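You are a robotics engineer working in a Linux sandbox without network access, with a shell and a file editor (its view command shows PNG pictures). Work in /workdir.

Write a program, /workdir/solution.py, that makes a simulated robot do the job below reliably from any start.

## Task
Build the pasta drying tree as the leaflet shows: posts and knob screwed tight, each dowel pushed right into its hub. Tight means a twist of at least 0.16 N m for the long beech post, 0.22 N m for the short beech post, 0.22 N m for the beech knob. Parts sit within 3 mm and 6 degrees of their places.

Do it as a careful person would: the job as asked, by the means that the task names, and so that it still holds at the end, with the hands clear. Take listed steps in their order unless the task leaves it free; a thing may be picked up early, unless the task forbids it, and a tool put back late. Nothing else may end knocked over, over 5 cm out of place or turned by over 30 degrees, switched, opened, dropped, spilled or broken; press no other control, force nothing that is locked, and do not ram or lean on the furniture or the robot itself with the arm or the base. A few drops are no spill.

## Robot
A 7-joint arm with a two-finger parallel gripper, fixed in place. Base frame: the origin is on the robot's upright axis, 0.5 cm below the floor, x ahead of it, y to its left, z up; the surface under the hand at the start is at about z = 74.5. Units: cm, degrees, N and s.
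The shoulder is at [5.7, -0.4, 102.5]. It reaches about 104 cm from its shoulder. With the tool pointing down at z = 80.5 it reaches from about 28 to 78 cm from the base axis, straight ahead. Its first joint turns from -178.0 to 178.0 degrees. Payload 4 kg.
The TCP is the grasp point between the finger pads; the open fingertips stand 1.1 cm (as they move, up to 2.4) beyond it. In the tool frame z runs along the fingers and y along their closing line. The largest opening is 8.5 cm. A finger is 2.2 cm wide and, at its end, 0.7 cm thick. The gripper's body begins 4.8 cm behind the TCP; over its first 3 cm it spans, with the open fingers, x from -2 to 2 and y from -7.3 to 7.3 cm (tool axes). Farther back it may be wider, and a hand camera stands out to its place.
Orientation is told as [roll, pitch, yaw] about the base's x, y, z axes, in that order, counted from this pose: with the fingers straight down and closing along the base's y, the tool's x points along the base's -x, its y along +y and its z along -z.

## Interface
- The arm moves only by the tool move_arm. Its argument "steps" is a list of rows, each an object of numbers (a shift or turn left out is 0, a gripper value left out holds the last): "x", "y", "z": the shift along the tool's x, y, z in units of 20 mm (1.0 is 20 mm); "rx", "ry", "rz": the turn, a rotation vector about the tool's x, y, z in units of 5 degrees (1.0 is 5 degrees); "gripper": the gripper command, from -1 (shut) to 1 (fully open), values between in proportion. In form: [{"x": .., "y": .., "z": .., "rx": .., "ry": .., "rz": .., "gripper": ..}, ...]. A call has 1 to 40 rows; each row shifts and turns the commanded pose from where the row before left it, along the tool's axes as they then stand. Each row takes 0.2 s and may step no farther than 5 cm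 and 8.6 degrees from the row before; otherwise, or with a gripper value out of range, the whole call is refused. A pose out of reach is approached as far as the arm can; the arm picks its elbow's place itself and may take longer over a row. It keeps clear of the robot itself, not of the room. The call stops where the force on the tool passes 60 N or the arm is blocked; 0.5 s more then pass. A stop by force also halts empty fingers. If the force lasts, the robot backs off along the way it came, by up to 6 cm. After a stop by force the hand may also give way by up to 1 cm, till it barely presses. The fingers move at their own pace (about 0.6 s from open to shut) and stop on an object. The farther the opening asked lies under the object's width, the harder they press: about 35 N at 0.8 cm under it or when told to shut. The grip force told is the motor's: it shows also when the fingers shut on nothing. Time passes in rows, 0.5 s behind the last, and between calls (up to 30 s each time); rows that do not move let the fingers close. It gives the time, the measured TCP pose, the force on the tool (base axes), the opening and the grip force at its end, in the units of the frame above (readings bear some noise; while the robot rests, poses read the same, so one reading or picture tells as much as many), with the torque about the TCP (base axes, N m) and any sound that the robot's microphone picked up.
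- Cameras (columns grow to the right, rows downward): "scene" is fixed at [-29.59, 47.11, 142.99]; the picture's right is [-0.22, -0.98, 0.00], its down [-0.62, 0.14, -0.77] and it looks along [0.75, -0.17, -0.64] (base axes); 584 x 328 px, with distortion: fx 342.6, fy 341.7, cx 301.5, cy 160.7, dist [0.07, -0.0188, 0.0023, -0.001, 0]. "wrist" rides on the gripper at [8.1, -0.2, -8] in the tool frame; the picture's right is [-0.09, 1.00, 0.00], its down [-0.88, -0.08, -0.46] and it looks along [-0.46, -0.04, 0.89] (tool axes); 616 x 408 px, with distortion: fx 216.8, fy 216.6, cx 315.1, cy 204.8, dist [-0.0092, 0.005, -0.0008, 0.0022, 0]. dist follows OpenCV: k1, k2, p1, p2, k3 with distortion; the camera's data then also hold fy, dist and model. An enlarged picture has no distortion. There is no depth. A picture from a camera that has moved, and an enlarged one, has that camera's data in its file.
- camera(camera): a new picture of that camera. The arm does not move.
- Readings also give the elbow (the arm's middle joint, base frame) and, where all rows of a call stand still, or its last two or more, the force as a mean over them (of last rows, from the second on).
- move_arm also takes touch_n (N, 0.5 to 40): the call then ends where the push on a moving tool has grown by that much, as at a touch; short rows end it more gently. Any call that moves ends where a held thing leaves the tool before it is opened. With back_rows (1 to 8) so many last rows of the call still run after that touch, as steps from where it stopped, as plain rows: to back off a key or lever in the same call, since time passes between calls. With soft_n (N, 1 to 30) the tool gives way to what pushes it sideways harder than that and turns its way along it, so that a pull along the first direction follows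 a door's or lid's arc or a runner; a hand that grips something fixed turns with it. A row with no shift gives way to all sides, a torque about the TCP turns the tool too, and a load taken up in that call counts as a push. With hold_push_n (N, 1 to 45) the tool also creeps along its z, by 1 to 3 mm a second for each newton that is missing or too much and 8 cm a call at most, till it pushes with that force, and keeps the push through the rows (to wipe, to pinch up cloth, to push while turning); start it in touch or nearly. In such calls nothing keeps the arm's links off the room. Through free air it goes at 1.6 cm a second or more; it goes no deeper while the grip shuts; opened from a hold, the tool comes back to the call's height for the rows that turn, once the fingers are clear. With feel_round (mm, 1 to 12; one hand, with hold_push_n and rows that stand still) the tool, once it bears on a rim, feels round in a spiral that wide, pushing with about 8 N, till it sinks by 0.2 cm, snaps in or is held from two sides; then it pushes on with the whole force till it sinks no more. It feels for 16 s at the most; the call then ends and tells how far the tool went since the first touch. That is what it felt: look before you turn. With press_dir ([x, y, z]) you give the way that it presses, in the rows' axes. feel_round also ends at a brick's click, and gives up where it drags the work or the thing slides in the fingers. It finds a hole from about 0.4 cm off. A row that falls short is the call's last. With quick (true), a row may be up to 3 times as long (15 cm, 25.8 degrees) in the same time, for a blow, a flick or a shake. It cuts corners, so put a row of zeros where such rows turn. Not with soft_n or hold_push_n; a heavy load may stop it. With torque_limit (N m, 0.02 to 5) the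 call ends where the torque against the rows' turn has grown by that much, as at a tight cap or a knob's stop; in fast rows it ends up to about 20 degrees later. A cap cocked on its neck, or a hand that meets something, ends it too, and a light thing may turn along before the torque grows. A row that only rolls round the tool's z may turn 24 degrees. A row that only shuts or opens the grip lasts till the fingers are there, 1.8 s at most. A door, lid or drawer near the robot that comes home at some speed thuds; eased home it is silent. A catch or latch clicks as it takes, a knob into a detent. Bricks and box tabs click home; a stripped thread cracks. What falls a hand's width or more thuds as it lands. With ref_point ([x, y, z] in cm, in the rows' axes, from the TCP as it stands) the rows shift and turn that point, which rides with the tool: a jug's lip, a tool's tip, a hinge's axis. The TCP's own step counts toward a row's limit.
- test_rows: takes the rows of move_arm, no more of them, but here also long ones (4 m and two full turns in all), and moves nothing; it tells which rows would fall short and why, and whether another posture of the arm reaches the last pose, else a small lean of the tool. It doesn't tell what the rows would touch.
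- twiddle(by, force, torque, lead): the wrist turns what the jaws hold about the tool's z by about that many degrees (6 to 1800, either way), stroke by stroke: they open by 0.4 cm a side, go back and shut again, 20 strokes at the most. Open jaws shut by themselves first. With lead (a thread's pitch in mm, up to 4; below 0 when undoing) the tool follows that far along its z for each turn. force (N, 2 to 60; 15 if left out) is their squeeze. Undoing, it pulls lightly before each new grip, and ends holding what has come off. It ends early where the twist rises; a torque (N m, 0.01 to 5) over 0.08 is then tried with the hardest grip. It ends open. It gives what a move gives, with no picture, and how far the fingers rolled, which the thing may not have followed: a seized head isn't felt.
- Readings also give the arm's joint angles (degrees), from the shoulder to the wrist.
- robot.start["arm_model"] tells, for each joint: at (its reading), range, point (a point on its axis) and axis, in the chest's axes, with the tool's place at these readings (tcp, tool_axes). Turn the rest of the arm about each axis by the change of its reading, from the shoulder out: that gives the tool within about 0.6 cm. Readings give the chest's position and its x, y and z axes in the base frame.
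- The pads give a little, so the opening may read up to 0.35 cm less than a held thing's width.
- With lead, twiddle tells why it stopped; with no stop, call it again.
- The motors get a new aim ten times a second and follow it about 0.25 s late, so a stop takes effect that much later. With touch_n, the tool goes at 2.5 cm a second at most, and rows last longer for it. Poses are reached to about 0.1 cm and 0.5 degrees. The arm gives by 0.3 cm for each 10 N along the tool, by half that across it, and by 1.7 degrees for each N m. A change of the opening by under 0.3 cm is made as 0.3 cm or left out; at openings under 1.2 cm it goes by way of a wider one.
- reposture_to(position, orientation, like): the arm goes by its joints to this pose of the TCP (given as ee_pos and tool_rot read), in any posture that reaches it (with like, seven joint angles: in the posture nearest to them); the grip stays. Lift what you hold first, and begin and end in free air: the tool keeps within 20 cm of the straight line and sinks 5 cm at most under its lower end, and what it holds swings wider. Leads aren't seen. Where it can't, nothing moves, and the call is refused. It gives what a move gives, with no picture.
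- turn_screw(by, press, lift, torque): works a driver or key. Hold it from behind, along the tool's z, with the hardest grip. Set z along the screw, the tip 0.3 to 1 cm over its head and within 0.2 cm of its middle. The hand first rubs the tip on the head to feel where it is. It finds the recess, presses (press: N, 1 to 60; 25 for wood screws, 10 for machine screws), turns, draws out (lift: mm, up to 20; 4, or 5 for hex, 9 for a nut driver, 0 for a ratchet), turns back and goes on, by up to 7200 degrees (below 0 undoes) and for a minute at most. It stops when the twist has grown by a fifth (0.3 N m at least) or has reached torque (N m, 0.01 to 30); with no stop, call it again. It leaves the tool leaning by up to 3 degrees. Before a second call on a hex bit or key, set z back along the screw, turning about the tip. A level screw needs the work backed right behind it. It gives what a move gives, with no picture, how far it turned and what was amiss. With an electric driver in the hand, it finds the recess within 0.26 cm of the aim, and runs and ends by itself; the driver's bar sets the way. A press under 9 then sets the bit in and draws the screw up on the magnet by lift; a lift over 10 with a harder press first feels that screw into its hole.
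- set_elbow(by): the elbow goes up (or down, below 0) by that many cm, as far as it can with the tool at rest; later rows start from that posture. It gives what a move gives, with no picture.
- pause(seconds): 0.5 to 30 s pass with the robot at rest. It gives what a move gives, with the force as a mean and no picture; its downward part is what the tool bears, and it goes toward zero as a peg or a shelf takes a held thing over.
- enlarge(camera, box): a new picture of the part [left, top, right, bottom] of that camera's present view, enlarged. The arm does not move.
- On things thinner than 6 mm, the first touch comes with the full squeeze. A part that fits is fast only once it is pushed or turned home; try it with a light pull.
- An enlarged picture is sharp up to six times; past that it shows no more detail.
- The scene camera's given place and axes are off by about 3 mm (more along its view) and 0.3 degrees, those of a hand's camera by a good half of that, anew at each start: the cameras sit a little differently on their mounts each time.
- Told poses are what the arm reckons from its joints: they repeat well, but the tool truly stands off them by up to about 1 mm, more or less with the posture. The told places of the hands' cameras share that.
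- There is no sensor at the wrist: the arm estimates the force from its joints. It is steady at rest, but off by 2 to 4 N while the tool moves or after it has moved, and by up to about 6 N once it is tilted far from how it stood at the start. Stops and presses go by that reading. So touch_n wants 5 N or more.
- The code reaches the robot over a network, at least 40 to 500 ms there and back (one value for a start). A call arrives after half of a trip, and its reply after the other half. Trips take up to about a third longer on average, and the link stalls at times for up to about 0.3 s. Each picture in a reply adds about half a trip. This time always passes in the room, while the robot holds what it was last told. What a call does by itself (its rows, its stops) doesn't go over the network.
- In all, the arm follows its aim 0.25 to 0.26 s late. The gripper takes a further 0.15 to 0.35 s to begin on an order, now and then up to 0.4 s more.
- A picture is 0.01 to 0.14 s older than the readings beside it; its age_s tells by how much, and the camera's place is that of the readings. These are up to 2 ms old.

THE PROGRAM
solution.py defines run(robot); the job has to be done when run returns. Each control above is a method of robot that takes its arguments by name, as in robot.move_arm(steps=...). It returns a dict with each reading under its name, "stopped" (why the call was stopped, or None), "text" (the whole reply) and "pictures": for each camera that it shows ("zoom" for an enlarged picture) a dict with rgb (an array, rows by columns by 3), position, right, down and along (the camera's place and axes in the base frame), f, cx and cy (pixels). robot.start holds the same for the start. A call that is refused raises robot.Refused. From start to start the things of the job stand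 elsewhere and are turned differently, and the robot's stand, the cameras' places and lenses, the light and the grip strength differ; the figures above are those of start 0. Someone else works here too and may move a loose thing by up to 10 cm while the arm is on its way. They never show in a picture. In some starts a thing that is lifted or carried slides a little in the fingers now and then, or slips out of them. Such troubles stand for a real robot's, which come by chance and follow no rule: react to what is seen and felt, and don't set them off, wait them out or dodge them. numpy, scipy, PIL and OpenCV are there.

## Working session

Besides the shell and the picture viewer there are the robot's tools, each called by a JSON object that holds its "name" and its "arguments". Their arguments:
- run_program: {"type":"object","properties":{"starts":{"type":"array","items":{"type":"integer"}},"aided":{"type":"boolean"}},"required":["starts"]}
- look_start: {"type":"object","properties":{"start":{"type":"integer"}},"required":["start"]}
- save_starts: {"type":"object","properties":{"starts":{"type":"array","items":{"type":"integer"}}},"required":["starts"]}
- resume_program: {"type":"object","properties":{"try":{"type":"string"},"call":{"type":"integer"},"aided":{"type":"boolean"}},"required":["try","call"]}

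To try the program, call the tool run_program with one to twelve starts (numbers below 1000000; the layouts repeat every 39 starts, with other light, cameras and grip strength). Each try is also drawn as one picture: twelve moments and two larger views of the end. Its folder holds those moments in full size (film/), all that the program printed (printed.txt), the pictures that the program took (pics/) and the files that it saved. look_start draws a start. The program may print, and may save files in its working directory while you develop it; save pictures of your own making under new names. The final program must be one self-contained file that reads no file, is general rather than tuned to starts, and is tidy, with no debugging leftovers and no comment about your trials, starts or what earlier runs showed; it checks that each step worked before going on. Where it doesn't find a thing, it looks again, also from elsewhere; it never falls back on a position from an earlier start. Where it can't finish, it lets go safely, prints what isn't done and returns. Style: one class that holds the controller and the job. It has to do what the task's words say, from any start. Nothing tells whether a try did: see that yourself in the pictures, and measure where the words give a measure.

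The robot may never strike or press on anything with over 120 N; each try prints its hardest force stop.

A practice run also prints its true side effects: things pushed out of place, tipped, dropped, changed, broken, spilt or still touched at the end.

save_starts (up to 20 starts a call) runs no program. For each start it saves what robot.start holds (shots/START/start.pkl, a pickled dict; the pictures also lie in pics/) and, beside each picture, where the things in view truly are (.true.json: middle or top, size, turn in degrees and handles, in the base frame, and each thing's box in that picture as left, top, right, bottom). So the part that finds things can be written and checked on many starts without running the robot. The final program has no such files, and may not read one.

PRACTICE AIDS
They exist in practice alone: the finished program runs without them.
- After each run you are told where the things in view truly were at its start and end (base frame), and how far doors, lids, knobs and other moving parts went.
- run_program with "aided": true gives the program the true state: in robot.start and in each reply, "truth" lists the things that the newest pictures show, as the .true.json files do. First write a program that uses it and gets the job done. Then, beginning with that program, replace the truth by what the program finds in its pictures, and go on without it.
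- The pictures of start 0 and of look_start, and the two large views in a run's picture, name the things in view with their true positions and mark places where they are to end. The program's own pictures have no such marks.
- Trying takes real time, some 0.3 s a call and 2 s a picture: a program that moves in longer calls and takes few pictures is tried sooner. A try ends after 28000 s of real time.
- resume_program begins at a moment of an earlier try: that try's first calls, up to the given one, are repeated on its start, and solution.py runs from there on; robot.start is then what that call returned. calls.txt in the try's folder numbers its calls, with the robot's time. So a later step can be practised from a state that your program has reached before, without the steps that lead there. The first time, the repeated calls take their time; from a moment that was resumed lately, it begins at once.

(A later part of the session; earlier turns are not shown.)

```bash
cd /workdir && sed -n 420,860p dev/main.py
```

```text
        mask = np.zeros(view.rgb.shape[:2], np.uint8)
        for slab in slabs:
            for side in (1, -1):
                corners = np.array([(x, side * y, z) for wide, *ys, z in slab for x in (wide, -wide) for y in ys])
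                pixels = self.project(view, apply(self.tool, corners))
                cv2.fillConvexPoly(mask, cv2.convexHull(pixels.astype(np.int32)), 1)
        return mask

    def eye(self, view):
        return (view.pose @ self.mount_error)[:3, 3]

    def project(self, view, points):
        rays = apply(inv(view.pose @ self.mount_error), points)
        return (rays[..., :2] / np.maximum(rays[..., 2:], 0.5) * view.f + view.centre).astype(np.float32)

    def labels_at(self, view, points):
        return cv2.remap(view.labels, self.project(view, points), None, cv2.INTER_NEAREST, borderValue=HIDDEN)

    def colours_at(self, view, points):
        return cv2.remap(view.rgb, self.project(view, points), None, cv2.INTER_LINEAR, borderMode=cv2.BORDER_REPLICATE)

    # ---------------------------------------------------------------- outline fitting

    def outline(self, part, eye, spacing):
        """Points on a part's visible contour and hole rims, with the directions that lead off its colour."""
        heights, radii = self.profile(part.kind)
        local_eye = apply(inv(part.pose), eye)
        lengths = np.hypot(np.diff(heights), np.diff(radii))
        outward, upward = np.diff(heights) / lengths, -np.diff(radii) / lengths
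        facing = outward * radii[1:] - upward * (local_eye[2] - heights[1:])
        limb = np.arccos(np.clip(facing / np.maximum(outward * norm(local_eye[:2]), 1e-6), -1, 1))
        # The contour runs up each face at its limb angle and round each rim to the next face's angle.
        knots = [np.repeat(heights, 2)[1:-1], np.repeat(radii, 2)[1:-1], *np.repeat([limb, outward, upward], 2, 1)]
        runs = np.zeros(len(knots[0]))
        runs[1::2], runs[2::2] = lengths * (np.sin(limb) > 1e-3), radii[1:-1] * np.abs(np.diff(limb))
        marks = np.cumsum(runs + 1e-9)
        stations = np.arange(spacing / 2, marks[-1], spacing) + [[0], [1e-4]]
        height, radius, angle, out, up = (np.tile(np.interp(stations, marks, knot), 2) for knot in knots)
        angle = angle * np.repeat([1, -1], stations.shape[1]) + np.radians(bearing(local_eye))
        spoke = np.stack([np.cos(angle), np.sin(angle), 0 * angle], -1)
        points, onward = spoke * radius[..., None] + height[..., None] * Z
        normals = unit(np.cross(points - local_eye, onward - points))
        normals *= np.sign((normals * (spoke * out[..., None] + up[..., None] * Z)[0]).sum(1))[:, None]
        probes = (points + 0.06 * normals)[:, None] + unit(points - local_eye)[:, None] * np.arange(-9, 9, 0.3)[:, None]
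        free = (norm(probes[..., :2], axis=-1) >= self.girth(part.kind, probes[..., 2])).all(1)
        points, normals = points[free], normals[free]
        for hole in range(part.holes):
            frame = turn(Z, hole * 360 / part.holes) @ shift(heights[-1] / 2 * Z)
            if unit(apply(inv(frame), local_eye) - radii.max() * X)[0] > 0.35:
                angle = np.linspace(0, 2 * np.pi, 48, endpoint=False)
                across, above = HOLE_RADIUS * self.scale * np.array([np.cos(angle), np.sin(angle)])
                rim = apply(frame, np.column_stack([np.sqrt(radii.max() ** 2 - across ** 2), across, above]))
                inward = unit(np.cross(np.roll(rim, -1, 0) - np.roll(rim, 1, 0), rim - local_eye))
                points, normals = np.vstack([points, rim]), np.vstack([normals, inward])
        points, normals = apply(part.pose, points), normals @ part.pose[:3, :3].T
        seen = self.in_sight(points, eye, part)
        return points[seen], normals[seen]

    def in_sight(self, points, eye, owner):
        """Which points of a part are hidden neither by the tree, by the part in the hand nor by its own stud."""
        others = self.cylinders([part for part in [*self.tree[1:], self.held] if part and part is not owner])
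        others = np.vstack([others, self.cylinders([owner])[1:]])
        probes = points[:, None] + unit(eye - points)[:, None] * np.geomspace(0.4, 25, 30)[:, None]
        return (gaps(probes, others) > 0).all((1, 2))

    def edges(self, part, view, reach):
        """Looks up to reach cm to both sides of the outline for the edge of the part's colour."""
        eye = self.eye(view)
        pixel = norm(self.middle(part) - eye) / view.f
        points, normals = self.outline(part, eye, max(1.2 * pixel, self.size(part.kind)[1] / 30, 0.1))
        if not len(points):
            points, normals = np.array([eye + Z]), np.array([X])
        reach = max(reach, 2 * pixel)
        step = max(pixel / 2, reach / 30, 0.01)
        count = int(reach / step) + 6
        offsets = np.arange(-count, count + 1) * step
        probes = points[:, None] + normals[:, None] * offsets[:, None]
        labels = self.labels_at(view, probes)
        own = labels == SHAPES[part.kind].colour
        window = np.r_[np.full(5, 0.2), np.zeros(6)]
        passage = (ndimage.correlate1d(1.0 * own, window, mode="nearest")
                   * ndimage.correlate1d(1.0 * (~own & (labels != HIDDEN)), window[::-1], mode="nearest"))
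        passage = ndimage.maximum_filter1d(passage * (passage > 0.6), 5) * (np.abs(offsets) <= reach)
        colours = self.colours_at(view, probes)
        slope = norm(ndimage.gaussian_filter1d(colours - 0.7 * colours.mean(2, keepdims=True), 1, 1, order=1), axis=2)
        merit = passage * slope / (1 + (offsets / reach) ** 2)
        found = merit.max(1) > 0
        near = np.s_[:, count - 4:count + 5]
        by_hand = cv2.remap(view.hand, self.project(view, probes[near]), None, cv2.INTER_NEAREST).any(1)
        merged = own[near].all(1)
        return Record(points=points, normals=normals, misses=offsets[merit.argmax(1)], pixel=pixel, found=found,
                      seen=found | (labels[near] != HIDDEN).all(1), merged=merged, unclear=merged | (by_hand & ~found))

    def fit(self, part, views, reach, slack, basis=None, calibrate=False):
        """Moves the part's pose till its outline lies on the edges, and tells how well it then agrees.

        slack holds the expected errors along (cm) and about (degrees) the axes of basis.
        With calibrate, the parts' common scale and the camera's place on its mount are fitted too.
        """
        basis = shift(self.middle(part)) if basis is None else basis
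        slack = np.r_[slack, np.multiply(calibrate, [0.05, 0.15, 0.15, 0.25, 0.17, 0.17, 0.17])]
        total = np.zeros(13)

        def leverage(points, normals, frame):
            moments = np.radians(np.cross(points - frame[:3, 3], normals))
            return np.hstack([normals @ frame[:3, :3], moments @ frame[:3, :3]])

        for width in (reach, *np.geomspace(reach, 0.1, 5)):
            rows = []
            for view in views:
                edge = self.edges(part, view, width)
                points, normals = edge.points[edge.found], edge.normals[edge.found]
                noise = (0.15 * width + 0.4 * edge.pixel) * np.sqrt(max(len(points) / (4 if calibrate else 20), 1))
                rows.append(np.column_stack([
                    leverage(points, normals, basis), (normals * (points - part.pose[:3, 3])).sum(1),
                    -leverage(points, normals, view.pose @ self.mount_error), edge.misses[edge.found],
                    np.tile([noise, max(width / 3, 0.7 * edge.pixel)], (len(points), 1))]))
            rows = np.vstack(rows)
            slopes, (misses, noise, tolerance) = rows[:, :13] * slack, rows[:, 13:].T
            step = np.zeros(13)
            for _ in range(4):
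                weights = 1 / (noise * (1 + ((misses - slopes @ step) / tolerance) ** 2)) ** 2
                trust = 1 / (1 + ((total + step) / 2) ** 2)
                step = np.linalg.solve(slopes.T * weights @ slopes + np.diag(trust),
                                       slopes.T * weights @ misses - trust * total)
            total += step
            step = step * slack
            part.pose = basis @ shift(step[:3]) @ turn(step[3:6]) @ inv(basis) @ part.pose
            self.scale *= 1 + step[6]
            self.mount_error = self.mount_error @ shift(step[7:10]) @ turn(step[10:])
        return self.agreement(part, views)

    def agreement(self, part, views):
        """From 0 to 1, how much of the outline in sight lies on edges; the part's two ends count extra."""
        rows = []
        for view in views:
            edge = self.edges(part, view, 0.15)
            closeness = (edge.found & ~edge.unclear) * np.exp(-(edge.misses / (0.06 + 1.2 * edge.pixel)) ** 2)
            rows.append(np.array([closeness, edge.unclear, edge.normals @ part.pose[:3, 2]])[:, edge.seen])
        sure, unclear, lengthwise = np.hstack(rows)
        if len(sure) < 15:
            return 0.0
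        hits = sure + unclear / 2
        at_ends = hits if part is self.held or part in self.tree else sure
        ends = [at_ends[end].mean() for end in (lengthwise > 0.6, lengthwise < -0.6) if end.sum() > 2]
        return 0.75 * hits.mean() + 0.25 * min(ends + [hits.mean()])

    # ---------------------------------------------------------------- finding things

    def chart(self, views):
        """A top-down map of the work area: for each colour, its share of the views of each cell."""
        centre = apply(shift(self.shoulder) @ turn(Z, self.ahead), 50 * X)
        corner = np.r_[centre[:2] - MAP_CELL * MAP_CELLS / 2, self.table + RACK_HEIGHT * self.scale]
        cells = corner + MAP_CELL * np.dstack([*np.indices((MAP_CELLS,) * 2), np.zeros((MAP_CELLS,) * 2)])
        shares = np.zeros((6, MAP_CELLS, MAP_CELLS), np.float32)
        for view in views:
            steepness = unit(self.eye(view) - cells)[..., 2] ** 6
            shares += (self.labels_at(view, cells) == np.arange(6)[:, None, None]) * steepness
        shares[HIDDEN] = 1e-5
        return Record(cells=cells, shares=shares / shares.sum(0))

    def sightings(self, kind, chart, upright):
        """Poses at which the map shows a patch of the part's colour and shape, the likeliest first."""
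        heights, radii = self.profile(kind)
        backdrop = chart.shares[TABLE].copy()
        if self.tree and kind != "base":
            backdrop += chart.shares[GREY] * (gaps(chart.cells, self.cylinders(self.tree[:1]))[..., 0] < 1)
        own = chart.shares[SHAPES[kind].colour]
        half = int((max(heights[-1] / 2, radii.max()) + 3) / MAP_CELL)
        u, v = np.mgrid[-half:half + 1, -half:half + 1] * MAP_CELL
        headings = [0] if upright else np.arange(0, 180, 180 / int(2 * heights[-1] + 4))
        fills, surrounds = [], []
        for angle in np.radians(headings):
            along, across = u * np.cos(angle) + v * np.sin(angle), v * np.cos(angle) - u * np.sin(angle)
            girth = self.girth(kind, along + heights[-1] / 2)
            body = np.hypot(u, v) < radii.max() if upright else np.abs(across) < girth
            distance = ndimage.distance_transform_edt(~body) * MAP_CELL - radii.max() / 8
            ring = (distance > 0.25) & (distance < 1.2)
            fills.append(cv2.filter2D(own, -1, body / body.sum()))
            surrounds.append(cv2.filter2D(backdrop, -1, ring / ring.sum()))
        scores = np.multiply(fills, surrounds)
        best, way = scores.max(0), scores.argmax(0)
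        peaks = np.argwhere((best > 0.25) & (best == ndimage.maximum_filter(best, 9)))
        peaks = sorted(map(tuple, peaks), key=lambda peak: -best[peak])[:30 if "dowel" in kind else 4]
        if upright:
            return [shift([*chart.cells[peak][:2], self.table]) for peak in peaks]
        poses = []
        for peak in peaks:
            floors = [RACK_HEIGHT * self.scale - radii.max()] * ("dowel" in kind)
            if not floors or surrounds[way[peak]][peak] > 0.7:
                floors.append(0)
            poses += [self.lying(kind, chart.cells[peak], headings[way[peak]] + flip, self.table + floor)
                      for flip in ((0, 180) if SHAPES[kind].thread else (0,)) for floor in floors]
        return poses

    def finish(self, dowel, views):
        """How light a dowel is beside the table, and how evenly so along its length."""
        line = apply(dowel.pose, np.outer(np.linspace(0.1, 0.9, 40) * self.size(dowel.kind)[0], Z))[None]
        ring = self.middle(dowel) + apply(turn(Z, np.arange(0, 360, 6)), 9 * X)[None]
        looks = []
        for view in views:
            wood = self.colours_at(view, line).sum(2)[self.labels_at(view, line) != HIDDEN]
            table = self.colours_at(view, ring).sum(2)[self.labels_at(view, ring) == TABLE]
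            if len(wood) > 20 and len(table) > 3:
                looks.append((np.median(wood) / np.median(table), np.percentile(wood, 15) / np.percentile(wood, 85)))
        lightness, evenness = np.transpose(looks or [(self.dowel_lightness, 1)])
        return np.median(lightness), evenness.max()

    def likeness(self, part, views):
        """From 0 to 1, whether a post has its stud where it should, and a dowel is not a rack's dark, notched rail."""
        length, _, stud = self.size(part.kind)
        if stud:
            line = apply(part.pose, np.outer(np.linspace(0.4, 0.9, 8) * stud + length, Z))[None]
            return 1 - 0.25 * np.mean([self.labels_at(view, line) == TABLE for view in views])
        if "dowel" in part.kind:
            lightness, evenness = self.finish(part, views)
            edges = [self.edges(part, view, 0.15) for view in views]
            fullest = max(edge.seen.mean() for edge in edges)
            touches_wood = all(edge.merged.mean() > 0.03 for edge in edges if edge.seen.mean() > 0.8 * fullest)
            raised = self.middle(part)[2] > self.table + 1.1
            return (np.interp(lightness / self.dowel_lightness, [0.4, 0.9], [0.5, 1])
                    * np.interp(evenness, [0.65, 0.92], [0.5, 1]) * (1 if raised == touches_wood else 0.85))
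        return 1.0

    def guesses(self, kind, pose, views):
        """Fits of a part near a pose, each with its merit: resting there, or propped up by something."""
        resting, propped = new_part(kind, pose), new_part(kind, pose)
        views = sorted(views, key=lambda view: norm(self.eye(view) - self.middle(resting)))[:3]
        merit = self.fit(resting, views, 0.9, [0.5, 0.5, 0.05, 0, 0, 5]) * self.likeness(resting, views)
        yield merit, resting
        if 0.25 < merit < 0.75:
            tilt = 0 if pose[2, 2] > 0.99 else 5
            merit = self.fit(propped, views, 1.2, [0.5, 0.5, 1, tilt, tilt, 5]) * self.likeness(propped, views)
            yield merit - 0.07, propped

    def find_parts(self, chart, views):
        """Finds all the parts that are neither in the tree nor in the hand."""
        known = self.tree + [self.held] * bool(self.held)
        candidates = []
        for kind in list(SHAPES)[1:]:
            if self.missing(kind, known):
                poses = [part.pose for part in self.loose if part.kind == kind]
                for upright in (False,) if "dowel" in kind else (False, True):
                    poses += self.sightings(kind, chart, upright)
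                for pose in poses:
                    candidates += self.guesses(kind, pose, views)
        found = []
        for merit, part in sorted(candidates, key=lambda candidate: -candidate[0]):
            core = apply(part.pose, self.balls(part.kind)[:, :3])
            overlap = (gaps(core, self.cylinders(known + found)) < 0.3).any(1).mean()
            cell = norm(self.ground.cells - self.middle(part), axis=1).argmin()
            on_table = core[:, 2].min() > self.table and self.ground.inland[cell] > 1.5
            near = norm(self.middle(part) - self.shoulder) < 95
            if merit > 0.55 and overlap < 0.3 and on_table and near and self.missing(part.kind, known + found):
                found.append(part)
        return found

    @staticmethod
    def missing(kind, parts):
        wanted = {dowel: SHAPES[hub].holes for dowel, hub in BRANCHES}.get(kind, 1)
        return wanted - sum(part.kind == kind for part in parts)

    def find_base(self, chart, views, calibrate=False):
        before = self.scale, self.mount_error
        for pose in self.sightings("base", chart, True):
            base = new_part("base", pose)
            if self.fit(base, views, 2.0, [1, 1, 0.7 * calibrate, 0, 0, 0], calibrate=calibrate) > 0.65:
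                if abs(self.scale - 1) < 0.2:
                    return base
            self.scale, self.mount_error = before
        return None

    def map_room(self, chart):
        """Notes where the table top is and how widely the parts are spread on it; its far borders count as walls."""
        blue = ndimage.binary_opening(chart.shares[TABLE] > 0.5, iterations=3)
        near_blue = ndimage.distance_transform_edt(~blue) * MAP_CELL < 11
        inland = ndimage.distance_transform_edt(near_blue) * MAP_CELL - 11
        self.ground = Record(cells=chart.cells[::5, ::5].reshape(-1, 3), inland=inland[::5, ::5].ravel())
        wood = bearing(chart.cells[(chart.shares[WOOD] > 0.5) & (inland > 3)] - self.shoulder) - self.ahead
        self.sector = self.ahead + np.clip(np.percentile([0, *wood], [6, 94]), [-55, 26], [-26, 55])
        walls = []
        for heading in self.ahead + np.arange(-70, 70, 2.5):
            ray = apply(shift(self.shoulder) @ turn(Z, heading), np.outer(np.arange(30, 100, 0.5), X))
            index = ((ray - chart.cells[0, 0])[:, :2] / MAP_CELL).T
            depth = ndimage.map_coordinates(inland, index, order=0)
            seen = ndimage.map_coordinates(chart.shares[HIDDEN], index, order=0, cval=1) < 0.5
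            beyond = seen & (depth < -1) & (np.maximum.accumulate(depth) > 8)
            if beyond.any():
                walls.append([*ray[beyond.argmax(), :2], 0, *Z, 200, 0])
        self.walls = np.reshape(walls, (-1, 8))

    def lookout(self, heading, distance=54):
        lean = np.degrees(np.arcsin(-self.mount[0, 2])) - 7
        return (shift([*self.shoulder[:2], self.table + 41]) @ turn(Z, heading) @ shift(distance * X)
                @ turn(Y, -lean) @ turn(X, 180))

    def above(self, point, height, spin=0):
        """The tool pointing down over a point, turned by spin from the arm's own direction."""
        return shift(point + height * Z) @ turn(Z, bearing(point - self.shoulder) + spin) @ turn(X, 180)

    def survey(self, offset, distance):
        """Looks over the table from high above and takes stock of the parts."""
        headings = np.linspace(*self.sector, 5) + offset
        views = []
        for heading in headings[::-1] if bearing(self.aim[:3, 3] - self.shoulder) > self.ahead else headings:
            self.travel(self.lookout(heading, distance))
            views.append(self.picture())
        chart = self.chart(views)
        self.map_room(chart)
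        base = self.find_base(chart, views)
        if base and norm(self.top(base) - self.top(self.tree[0])) > 0.7:
            self.shift_tree(self.top(base) - self.top(self.tree[0]))
        self.loose = self.find_parts(chart, views)
        dowels = [new_part(part.kind, part.pose) for part in self.loose if "dowel" in part.kind]
        self.racks += dowels
        if len(dowels) > 8:
            self.dowel_lightness = np.median([self.finish(dowel, views)[0] for dowel in dowels])

    def shift_tree(self, vector):
        for part in self.tree:
            part.pose = shift(vector * [1, 1, 0]) @ part.pose

    def portrait(self, part):
        length, radius, _ = self.size(part.kind)
        return self.picture(self.middle(part), np.hypot(length / 2, radius) + 1.5)

    def look_at(self, part, doubt):
        """Measures anew a part whose place is known to within about doubt cm."""
        before, views = part.pose, [self.portrait(part)]
        tilt = 0 if part.pose[2, 2] > 0.99 else 2 * doubt
        fits = []
        for nudge in 3 * doubt * np.array([0 * Z, -Z, X, -X, Y, -Y] if tilt else [0 * Z]):
            part.pose = shift(nudge) @ before
            merit = self.fit(part, views, 0.5 + 1.5 * doubt, [doubt, doubt, doubt / 4, tilt, tilt, 4 * tilt])
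            fits.append((merit - 0.05 * nudge.any(), part.pose))
            if merit > 0.85:
                break
        (merit, measured), part.pose = max(fits, key=lambda fit: fit[0]), before
        if merit < 0.5:
            raise RuntimeError(f"the {part.kind} is not where it was")
        if part in self.tree and not tilt:
            self.shift_tree((measured - before)[:3, 3])
        part.pose = measured

    def look_at_held(self):
        """Measures how the held part sits in the fingers; a dowel is judged by its ends unless it has slid far."""
        part = self.held
        for whole in (False, True, False) if "dowel" in part.kind else (True,):
            ends = (part.pose[:3, 3], 1.3), (self.top(part), 3)
            views = [self.portrait(part)] if whole else [self.picture(*end) for end in ends]
            if not whole and (views[1].labels == WOOD).mean() > 0.25:
                del views[1]
            fits = []
            for doubt in (1, 5):
                slack = [0.1 * doubt, 0.03, 0.1 * doubt, 0.3, doubt, 0.3]
                fits.append((self.fit(part, views, 0.9 + 0.1 * doubt, slack, self.tool) - 0.02 * doubt, part.pose))
            merit, part.pose = max(fits, key=lambda fit: fit[0])
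            if merit > 0.7 and not whole:
                break
        if merit < 0.5:
            raise RuntimeError(f"the {part.kind} sits badly in the fingers")
        self.in_hand = inv(self.tool) @ part.pose

    # ---------------------------------------------------------------- taking and putting down

    def grasp(self, kind, height, slant):
        """The tool's pose in a part's frame, the width that the fingers meet there, and their opening before."""
        width = 2 * self.girth(kind, height * self.scale)
        pose = shift(height * self.scale * Z) @ turn(Y, -90 - slant) @ shift(-1.15 * (slant < 90) * Z)
        return Record(pose=pose, width=width, opening=min(width + (1.3 if "dowel" in kind else 2.2), WIDE_OPEN))

    def grasps(self, kind):
        return [self.grasp(kind, *grip) for grip in SHAPES[kind].grips]

    def off_table(self, tools, grasp):
        """The tool poses, drawn back as far as the fingertips need to clear the table."""
        corners = [(x, y * (grasp.opening / 2 + 0.7), fingertip(grasp.width)) for x in (-1.1, 1.1) for y in (-1, 1)]
        lack = excess(self.table + 0.15, apply(tools, np.array(corners))[..., 2].min(-1))
        return tools @ shift(np.multiply.outer(lack / np.minimum(tools[..., 2, 2], -0.3), Z))

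    def best_hold(self, poses, grasp, ignore=None):
        """The easiest of all the ways to hold a part that has one of the poses."""
        spins = np.arange(0, 360, 5)
        tools = np.concatenate([pose @ turn(Z, bearing(pose[2]) + spins) @ grasp.pose for pose in poses])
        raised = self.off_table(tools, grasp)
        shallow = norm((raised - tools)[:, :3, 3], axis=1)
        costs = 2 * tools[:, 2, 1] ** 2 + 0.2 * shallow + 10 * excess(shallow, 1) + self.strain(raised)
        for index in np.argsort(costs)[:60]:
            costs[index] += self.crowding(raised[index], grasp.opening, ignore) - 1000
        best = costs.argmin()
        return Record(cost=costs[best] + 1000, tool=raised[best], pose=poses[best // len(spins)])

    def plan_move(self, part, grasps, goals):
        """The grasp that suits both the part as it lies and a goal, with its tool pose; None if there is none."""
        poses, plans = [part.pose], []
        if not SHAPES[part.kind].thread and part not in self.tree:
            poses.append(part.pose @ shift(self.size(part.kind)[0] * Z) @ turn(X, 180))
        for rank, grasp in enumerate(grasps):
            here, there = self.best_hold(poses, grasp, part), self.best_hold(goals, grasp, part)
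            if max(here.cost, there.cost) < 1.5:
                cost = here.cost + there.cost + rank * (0.5 if part.pose[2, 2] > 0.99 else 0.06)
                plans.append(Record(cost=cost, grasp=grasp, tool=here.tool, pose=here.pose))
        return min(plans, key=lambda plan: plan.cost, default=None)

    def carrying(self, goals):
        """The easiest way to hold the part in the hand at one of the goals."""
        return self.best_hold(goals, Record(pose=inv(self.in_hand), width=self.opening, opening=self.opening + 1))

    def aligned(self, tool, goal):
        """The pose next to tool in which the held part has the foot and the axis of goal."""
        held = tool @ self.in_hand
        swing = turn(np.degrees(np.cross(held[:3, 2], goal[:3, 2])))
        return shift(goal[:3, 3]) @ swing @ shift(-held[:3, 3]) @ tool

    def reach_round(self, part, grasp, tool):
        """Brings the open fingers round a part, making sure on the way that it has stayed in its place."""
        local = inv(part.pose) @ tool
        self.travel(tool @ shift(-8 * Z))
        self.grip(WIDE_OPEN)
        self.look_at(part, 0.4)
        self.grip(grasp.opening)
        tool = self.off_table(part.pose @ local, grasp)
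        self.trim(tool @ shift(-6 * Z))
        if not self.glide(tool, 0.5, touch_n=10) and norm((self.tool - tool)[:3, 3]) > 0.4:
            raise RuntimeError(f"the fingers met something on their way to the {part.kind}")

    def seize(self, part, plan):
        if not plan:
            raise RuntimeError(f"the {part.kind} is out of the hand's reach")
        part.pose = plan.pose
        self.reach_round(part, plan.grasp, plan.tool)
        self.look_at(part, 0.1)
        self.grip(0)
        if abs(self.opening + 0.1 - plan.grasp.width) > 0.45:
            self.grip(plan.grasp.opening)
            raise RuntimeError(f"the fingers missed the {part.kind}")
        local = inv(self.tool) @ part.pose
        self.in_hand = shift(local[:3, 3] * [1, 0, 1]) @ turn(Y, bearing(local[[2, 0], 2]))
        self.held = part

    def take(self, part, plan):
```

```bash
cd /workdir && sed -n 860,1290p dev/main.py
```

```text
    def take(self, part, plan):
        self.seize(part, plan)
        self.loose.remove(part)
        self.glide(self.within_reach(shift(4.5 * Z) @ self.aim), 1.0)

    def release(self):
        """Lets go and draws the hand back."""
        self.held = None
        self.grip(self.opening + 2)
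        self.back_off(7)

    def resting_places(self, part, lane=()):
        """Poses in which a part can be left on a free and handy patch of the table, off the base's lane."""
        length, radius, stud = self.size(part.kind)
        slender = length > 3 * radius
        extent = length / 2 + stud if slender else radius
        cells, span = self.ground.cells, norm((self.ground.cells - self.shoulder)[:, :2], axis=1)
        others = [other for other in [*self.tree, *self.loose, *self.racks, *lane] if other is not part]
        room = np.min([gaps(cells + height * Z, self.cylinders(others)).min(1) for height in (0, 14, 24)], 0)
        costs = (excess(extent + 4, room) + 2 * excess(extent + 3, self.ground.inland) + excess(np.abs(span - 49), 9)
                 + 0.02 * norm(cells - self.middle(part), axis=1))
        spot = cells[costs.argmin()]
        lying = [self.lying(part.kind, spot, heading, self.table) for heading in range(0, 360, 30)]
        standing = [shift([*spot[:2], self.table])]
        return standing if part.pose[2, 2] > 0.9 else lying if slender else lying + standing

    def put_down(self, goals):
        hold = self.carrying(goals)
        self.travel(shift(4 * Z) @ hold.tool)
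        self.glide(shift(-0.1 * Z) @ hold.tool, 0.4, touch_n=7)
        self.held.pose = hold.pose
        self.loose.append(self.held)
        self.release()

    def set_aside(self, part, lane=()):
        """Moves a part to a free and handy patch of the table."""
        grips = SHAPES[part.kind].grips
        grasps = [self.grasp(part.kind, *grip) for grip in [grips[0]] + [(grips[1][0], t) for t in (0, -12, 12, -24, 24)]]
        grasps += [Record(**{**vars(grasp), "pose": grasp.pose @ turn(Z, 180)}) for grasp in grasps]
        goals = self.resting_places(part, lane)
        self.take(part, self.plan_move(part, grasps, goals))
        self.put_down(goals)

    def fetch(self, kind, goal):
        """Takes a part of this kind so that it can be brought to goal; it is laid anew first if need be."""
        for last_chance in (False, True):
            parts = [part for part in self.loose if part.kind == kind]
            parts.sort(key=lambda part: norm(self.middle(part) - self.top(self.tree[0])))
            for part in parts:
                plan = self.plan_move(part, self.grasps(kind), [goal])
                if plan:
                    return self.take(part, plan)
            if last_chance or not parts:
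                raise RuntimeError(f"no {kind} is in sight and in reach")
            self.set_aside(parts[0])

    # ---------------------------------------------------------------- getting ready

    def unfold_arm(self):
        """Raises the hand over the table, with the elbow up and the wrist unwound."""
        goal = self.lookout(self.ahead)
        self.grip(WIDE_OPEN)
        self.follow(self.route(goal))
        self.command("set_elbow", by=20)
        if np.abs(self.angles - self.joints(goal)).max() > 60:
            orientation = Rotation.from_matrix((goal @ turn(Y, 180))[:3, :3]).as_euler("xyz", degrees=True)
            with suppress(self.robot.Refused):
                self.command("reposture_to", position=goal[:3, 3].tolist(), orientation=orientation.tolist(),
                             like=self.joints(goal).tolist())

    def search_base(self):
        """Looks round for the base, trying the likely tints of the light."""
        views = []
        for offset in (0, 20, -20, 40, -40):
            self.travel(self.lookout(self.ahead + offset))
            views.append(self.picture())
            for cast in CASTS:
                self.neutral = cast
                for view in views:
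                    self.sort_colours(view)
                base = self.find_base(self.chart(views), views, calibrate=True)
                if base:
                    self.ahead = bearing(self.top(base) - self.shoulder)
                    self.map_room(self.chart(views))
                    return base
        raise RuntimeError("the base is not in sight")

    def get_bearings(self):
        """Learns the light's tint, the parts' scale, the table's height and the camera's true place from the base."""
        self.unfold_arm()
        base = self.search_base()
        self.travel(self.above(self.top(base), 19))
        self.neutral = np.median(self.picture(self.top(base), 3).tint, (0, 1))
        views = []
        for height, spin in ((19, -90), (19, 90), (8, 90), (8, -90), (8, 0)):
            self.travel(self.above(self.top(base), height, spin))
            views.append(self.portrait(base))
            if self.fit(base, views, 1.5, [1, 1, 1, 0, 0, 0], calibrate=True) < 0.7:
                raise RuntimeError("the base is not where it was")
        self.grip(3)
        self.glide(self.above(self.top(base), 4))
        if self.glide(self.above(self.top(base), 0.8), 0.15, touch_n=7):
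            raise RuntimeError("the fingers did not feel the base")
        self.command("move_arm", steps=[{"z": 0}] * 6, hold_push_n=8)
        level = self.tool[2, 3] - fingertip(self.opening)
        self.back_off(6)
        self.grip(WIDE_OPEN)
        for _ in range(2):
            self.table = base.pose[2, 3] = level - self.size("base")[0]
            self.mount_error = np.eye(4)
            self.fit(base, views, 1.0, [1, 1, 0, 0, 0, 0], calibrate=True)
        self.tree = [base]
        for outlook in OUTLOOKS:
            self.survey(*outlook)
            if not any(self.missing(kind, self.tree + self.loose) for kind in SHAPES):
                break

    def choose_site(self):
        """Where the hand can get all round the tree, the base's lane to there, and the parts in that lane."""
        start, radius = self.middle(self.tree[0]), self.size("base")[1]
        sites = np.vstack([start, self.ground.cells[self.ground.inland > radius + 2]])
        sites[:, 2] = start[2]
        lanes = start + np.linspace(0, 1, 12)[:, None, None] * (sites - start)
        distance = norm(sites - start, axis=1)
        costs = excess(np.abs(norm((sites - self.shoulder)[:, :2], axis=1) - 44.5), 3.5) + 0.03 * distance + (distance > 0)
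        costs += excess(22, gaps(sites, self.walls).min(1, initial=99))
        blocking = []
        for part in self.loose:
            room = gaps(lanes, self.cylinders([part])).min(2) - radius
            blocking.append(room.min(0) < np.minimum(3.5 if "dowel" in part.kind else 2.2, room[0] - 0.1))
            costs += blocking[-1] * (100 if "dowel" in part.kind else 1.5)
            if "dowel" in part.kind:
                costs += 0.3 * excess(25, norm(sites - self.middle(part), axis=1))
        best = costs.argmin()
        lane = [new_part("base", shift([*spot[:2], self.table])) for spot in lanes[:, best]]
        return lane, [part for part, blocks in zip(self.loose, blocking) if blocks[best]]

    def place_base(self):
        """Slides the base by its stud to where the hand can get all round the tree."""
        if self.held:
            self.put_down(self.resting_places(self.held))
        base = self.tree[0]
        lane, in_the_way = self.choose_site()
        site = self.top(lane[-1])
        if norm(site - self.top(base)) < 1:
            return
        for part in in_the_way:
            self.set_aside(part, lane)
        height = fingertip(0.8) + 0.3
        spin = (bearing(site - self.top(base)) - bearing(self.top(base) - self.shoulder)) % 180 - 90
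        self.reach_round(base, Record(width=0.8, opening=3), self.above(self.top(base), height, spin))
        self.grip(0)
        if self.opening > 0.3:
            self.glide(shift(site - self.top(base)) @ self.aim, 0.5, touch_n=35)
        self.release()
        self.shift_tree(self.tool[:3, 3] - self.top(base))
        self.grip(WIDE_OPEN)
        self.look_at(base, 0.6)
        if norm(site - self.top(base)) > 2:
            raise RuntimeError("the base did not come along")

    # ---------------------------------------------------------------- the trunk

    def stack(self, kind):
        """Sets the next part of the trunk on its stud and, if it has a thread, screws it tight."""
        seat = shift(self.top(self.tree[-1]))
        if not self.missing(kind, self.loose):
            self.fetch(kind, seat)
        if self.held:
            self.set_on_stud()
        elif not self.mounted(kind):
            # A part that is nowhere on the table may have slipped onto its stud.
            self.tree.append(new_part(kind, seat))
        part = self.tree[-1]
        self.travel(self.above(self.top(part), 8))
        self.grip(WIDE_OPEN)
        try:
            self.look_at(part, 0.3)
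        except RuntimeError:
            self.tree.pop()
            raise
        if SHAPES[kind].thread:
            self.screw_tight(part)

    def set_on_stud(self):
        part, below = self.held, self.tree[-1]
        stud = max(self.top(other)[2] + self.size(other.kind)[2] for other in self.tree) - self.top(below)[2]
        thread = SHAPES[part.kind].thread * self.scale
        hang = excess(apply(self.in_hand, self.balls(part.kind)[:, :3])[:, 2].max(), 0)
        self.travel(self.above(self.top(below), stud + hang + 5) @ shift([-5, 7, 0]))
        self.look_at(below, 0.3)
        seat = shift(self.top(below))
        self.travel(shift((stud + 2) * Z) @ self.carrying([seat]).tool)
        self.look_at_held()
        self.trim(self.aligned(self.tool, shift((stud + 0.6) * Z) @ seat))
        self.trim(self.aligned(self.tool, shift((stud + 0.4) * Z) @ seat))
        self.glide(self.aligned(self.aim, shift((thread - 0.4) * Z) @ seat), 0.15, touch_n=7)
        caught = seat[2, 3] + (thread + 0.2 if thread else 0.6)
        down = (-self.tool[2, :3]).tolist()
        if thread:
            self.follow([self.aim] * 6, hold_push_n=8, press_dir=down)
        if part.pose[2, 3] > caught:
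            self.command("move_arm", steps=[{"z": 0}] * 3, hold_push_n=8, feel_round=3, press_dir=down)
        if part.pose[2, 3] > caught:
            self.glide(shift((stud + 2) * Z) @ self.aim, 0.5)
            raise RuntimeError(f"the {part.kind} did not go onto its stud")
        if thread and self.in_hand[2, 2] < -0.9:
            # Held from above, it can be started on its thread, so that it cannot topple when it is let go.
            self.aim = self.tool
            self.follow(part.pose @ turn(Z, np.arange(-7, -150, -7)) @ inv(self.in_hand), hold_push_n=8)
        part.pose = shift(thread * Z) @ seat
        self.tree.append(part)
        self.release()

    def screw_tight(self, part):
        """Turns a part from above till the wrist has met the tightening twist twice running."""
        grasp = self.grasp(part.kind, *SHAPES[part.kind].grips[0])
        self.reach_round(part, grasp, self.above(part.pose[:3, 3], grasp.pose[2, 3]))
        stops = 0
        # A light base may turn on the table before the full twist is reached.
        for torque in 4 * [TIGHT] + 4 * [TIGHT_ENOUGH]:
            reply = self.command("twiddle", by=900, force=20, torque=torque, lead=THREAD_LEAD)
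            stops = stops + 1 if "torque asked for" in str(reply["stopped"]) else 0
            if stops == 2 or self.opening < 1:
                break
        self.release()
        if stops < 2:
            raise RuntimeError(f"the {part.kind} does not come tight")
        seat = self.top(self.tree[-2])
        part.pose = shift(seat)
        self.grip(WIDE_OPEN)
        self.look_at(part, 0.4)
        if part.pose[2, 3] > seat[2] + 0.3:
            raise RuntimeError(f"the {part.kind} has not come down onto its seat")

    # ---------------------------------------------------------------- the branches

    def face(self, hub, heading, distance=11):
        """Looks at a hub through the open fingers from the side that heading points to."""
        self.travel(shift(self.middle(hub)) @ turn(Z, heading) @ shift([distance, 0, 5.5]) @ turn(Y, 6) @ turn(X, 180))
        self.grip(WIDE_OPEN)
        return self.portrait(hub)

    def find_holes(self, hub):
        """Measures a hub from three sides and finds which way its holes point."""
        count, (length, radius, _) = SHAPES[hub.kind].holes, self.size(hub.kind)
        views = [self.face(hub, bearing(hub.pose[:3, 3] - self.shoulder) + side) for side in (-90, 0, 90)]
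        hub.holes = 0
        self.fit(hub, views, 1.0, [0.3, 0.3, 0.2, 0, 0, 0])
        angles = np.radians(np.arange(360))
        spokes = np.column_stack([np.cos(angles), np.sin(angles), 0 * angles]) @ hub.pose[:3, :3].T
        belt = self.middle(hub) + radius * spokes
        phase = 0
        for view in views:
            bare = ~np.isin(self.labels_at(view, belt[None])[0], (SHAPES[hub.kind].colour, HIDDEN))
            facing = (unit(self.eye(view) - belt) * spokes).sum(1) > 0.35
            phase += np.exp(1j * count * angles[bare & facing]).sum()
        hub.pose, hub.holes = hub.pose @ turn(Z, np.angle(phase, deg=True) / count), count
        if abs(phase) < 20 or self.fit(hub, views, 0.4, [0.1, 0.1, 0.1, 0, 0, 3]) < 0.6:
            hub.holes = 0
            raise RuntimeError(f"the holes of the {hub.kind} are not to be seen")

    def check_branch(self, hub, hole):
        """Measures the dowel in a hole: by how much it stands short of home, and whether it hangs loose."""
        dowel = hub.dowels[hole]
        expected = excess(self.shortfall(hub, hole), 0)
        # From this distance the dowel's end shows against the base, not against the floor.
        view = self.face(hub, bearing(dowel.pose[:3, 2]), max(11, 0.85 * self.size(dowel.kind)[0]))
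        if self.fit(hub, [view], 0.8, [0.2, 0.2, 0.02, 0, 0, 0.5]) < 0.45:
            raise RuntimeError(f"the {hub.kind} is not where it was")
        dowel.pose = self.socket(hub, hole, expected)
        views = [self.picture(self.top(dowel), 2.5)]
        self.travel(min((self.aim @ shift(aside * Y) for aside in (-7, 7)), key=self.strain))
        views.append(self.picture(self.top(dowel), 2.5))
        if self.fit(dowel, views, 1.2, [0, 0, 1, 1, 2, 0], dowel.pose) < 0.45:
            self.tree.remove(hub.dowels.pop(hole))
            raise RuntimeError(f"the {dowel.kind} has not stayed in its hole")
        return self.shortfall(hub, hole), np.degrees(dowel.pose[2, 2]) < -1.2

    def shortfall(self, hub, hole):
        return apply(inv(self.socket(hub, hole)), hub.dowels[hole].pose[:3, 3])[2]

    def hole_picture(self, hub, hole):
        return self.picture(self.socket(hub, hole, HOLE_DEPTH * self.scale)[:3, 3], 1.8)

    def look_at_hole(self, hub, hole):
        if self.fit(hub, [self.hole_picture(hub, hole)], 0.6, [0.1, 0.1, 0.02, 0, 0, 0.3]) < 0.45:
            raise RuntimeError(f"the {hub.kind} is not where it was")

    def enter_hole(self, hub, hole):
        """Brings the held dowel into line with a hole and its tip just inside."""
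        depth = HOLE_DEPTH * self.scale
        stand_off = self.socket(hub, hole, depth + 2.4)
        # Beside the hole the tip shows against the hub's plain colour.
        beside = self.in_hand[:3, :3] @ [1.2, 1.55 * self.scale, 0]
        self.travel(self.carrying([stand_off]).tool @ shift(beside))
        self.look_at_held()
        self.trim(self.aligned(self.tool, stand_off))
        self.look_at_hole(hub, hole)
        for gap in (0.5, 0.2):
            self.trim(self.aligned(self.tool, self.socket(hub, hole, depth + gap)))
        hub.dowels[hole] = self.held
        self.tree.append(self.held)
        self.glide(self.aligned(self.aim, self.socket(hub, hole, depth - 0.3)), 0.2)

    def lean(self, hub, hole, expected):
        """How far a hole has gone back because the dowel's push tilts the tree about the base's far edge."""
        upright, socket = hub.pose, self.socket(hub, hole)
        arm = socket[:3, 3] - self.tree[0].pose[:3, 3] + self.size("base")[1] * socket[:3, 2]
        hinge, view = shift(-arm) @ socket, self.hole_picture(hub, hole)
        hub.pose = hinge @ turn(Y, np.degrees(expected / arm[2])) @ inv(hinge) @ upright
        self.fit(hub, [view], 0.6, [0, 0.1, 0, 0, 0.7, 0], hinge)
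        moved, hub.pose = self.socket(hub, hole), upright
        return -apply(inv(socket), moved[:3, 3])[2]

    def twist(self, feed):
        """Feeds the held dowel along its axis while twisting it to and fro; a straight push would tip the tree."""
        start, share = self.aim, np.linspace(0, 1, 17)[1:]
        screw = shift(np.outer(-feed * share, Z)) @ turn(Z, np.interp(share, [0, 0.25, 0.75, 1], [0, 24, -24, 0]))
        if not self.follow(start @ self.in_hand @ screw @ inv(self.in_hand)):
            self.glide(start, 0.3)

    def draw_out(self, hub, hole):
        """Twists the held dowel out of a hole and lifts it clear."""
        for _ in range(13):
            if self.shortfall(hub, hole) < HOLE_DEPTH * self.scale + 1:
                self.twist(-0.28)
        self.tree.remove(hub.dowels.pop(hole))
        self.glide(shift(1.5 * self.held.pose[:3, 2]) @ self.aim)
        self.glide(shift(6 * Z) @ self.aim)

    def twist_home(self, hub, hole):
        """Works the held dowel in till it goes no deeper and the tree begins to give way, then lets go."""
        dowel, mouth = self.held, HOLE_DEPTH * self.scale - 0.4
        short, lean = self.shortfall(hub, hole), 0
        # Held by the very fingertips, a dowel would roll out where the hole gets tight; it is gripped anew there.
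        enough = 0.8 if norm(inv(self.in_hand)[:2, 3]) > 1.6 else -0.35
        for cycle in range(14):
            self.twist(np.clip(short + 0.3, 0.3, 0.45) - max(lean, 0))
            lean = self.lean(hub, hole, lean)
            before, short = short, self.shortfall(hub, hole) + lean
            home = short < 0.3 and before - short < 0.06 and lean > 0.13
            if home or short < enough or (cycle > 2 and short > mouth):
                break
        if short > mouth:
            self.draw_out(hub, hole)
            raise RuntimeError(f"the {dowel.kind} did not enter its hole")
        self.glide(shift(excess(lean, 0.05) * dowel.pose[:3, 2] + 0.06 * Z) @ self.aim, 0.1)
        self.release()

    def add_branch(self, kind, hub_kind, rank):
        """Fills one hole of a hub; the holes nearest to and farthest from the arm get the handiest dowels."""
        hub = self.mounted(hub_kind)
        if not hub.holes:
            self.find_holes(hub)
        if len(hub.dowels) <= rank:
            hole = max(set(range(hub.holes)) - set(hub.dowels),
                       key=lambda free: abs(self.socket(hub, free)[:3, 2] @ (hub.pose[:3, 3] - self.shoulder)))
            if not self.held:
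                self.fetch(kind, self.socket(hub, hole, 1.0))
            self.enter_hole(hub, hole)
            self.twist_home(hub, hole)
        hole, dowel = list(hub.dowels.items())[-1]
        gap, loose = self.check_branch(hub, hole)
        if gap > 0.15 or loose:
            self.seize(dowel, self.plan_move(dowel, self.grasps(kind), [dowel.pose]))
            self.look_at_hole(hub, hole)
            if loose and gap < 0.3:
                self.draw_out(hub, hole)
                self.enter_hole(hub, hole)
            self.twist_home(hub, hole)
            gap, _ = self.check_branch(hub, hole)
        if gap > 0.25:
            raise RuntimeError(f"the {kind} is not right in")

    # ---------------------------------------------------------------- the job

    def recover(self, attempt):
        """Gets the hand clear after a mishap and takes stock anew."""
        if self.held in self.tree:
            self.held = None
        if not self.held:
            self.grip(max(self.opening, 2.4))
        self.back_off(5)
        if self.held and attempt % 2 == 0:
            self.put_down(self.resting_places(self.held))
        if not self.held:
            self.grip(WIDE_OPEN)
        if self.tree:
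            self.survey(*OUTLOOKS[(attempt - 1) % 3])

    def persist(self, step, *arguments):
        for attempt in range(ATTEMPTS):
            try:
                if attempt:
                    self.recover(attempt)
                if self.angles[1] < -10 and not self.held:
                    self.unfold_arm()
                step(*arguments)
                return True
            except (RuntimeError, self.robot.Refused) as trouble:
                print(f"Trouble: {trouble}.")
        return False

    def withdraw(self):
        if self.held in self.tree:
            self.release()
        if self.held:
            self.put_down(self.resting_places(self.held))
        self.travel(self.lookout(self.ahead))

    def build(self):
        steps = [("find the parts", self.get_bearings), ("place the base", self.place_base)]
        steps += [(f"mount the {kind}", self.stack, kind) for kind in TRUNK]
        steps += [(f"push in {kind} {rank + 1}", self.add_branch, kind, hub, rank)
                  for kind, hub in BRANCHES for rank in range(SHAPES[hub].holes)]
        undone = [step[0] for step in steps]
        for name, step, *arguments in steps:
            if self.persist(step, *arguments):
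                undone.remove(name)
            elif step != self.add_branch or not self.persist(self.withdraw):
                break
        self.persist(self.withdraw)
        print(f"Not done: {', '.join(undone)}." if undone else "The tree is built.")


def run(robot):
    TreeBuilder(robot).build()
```

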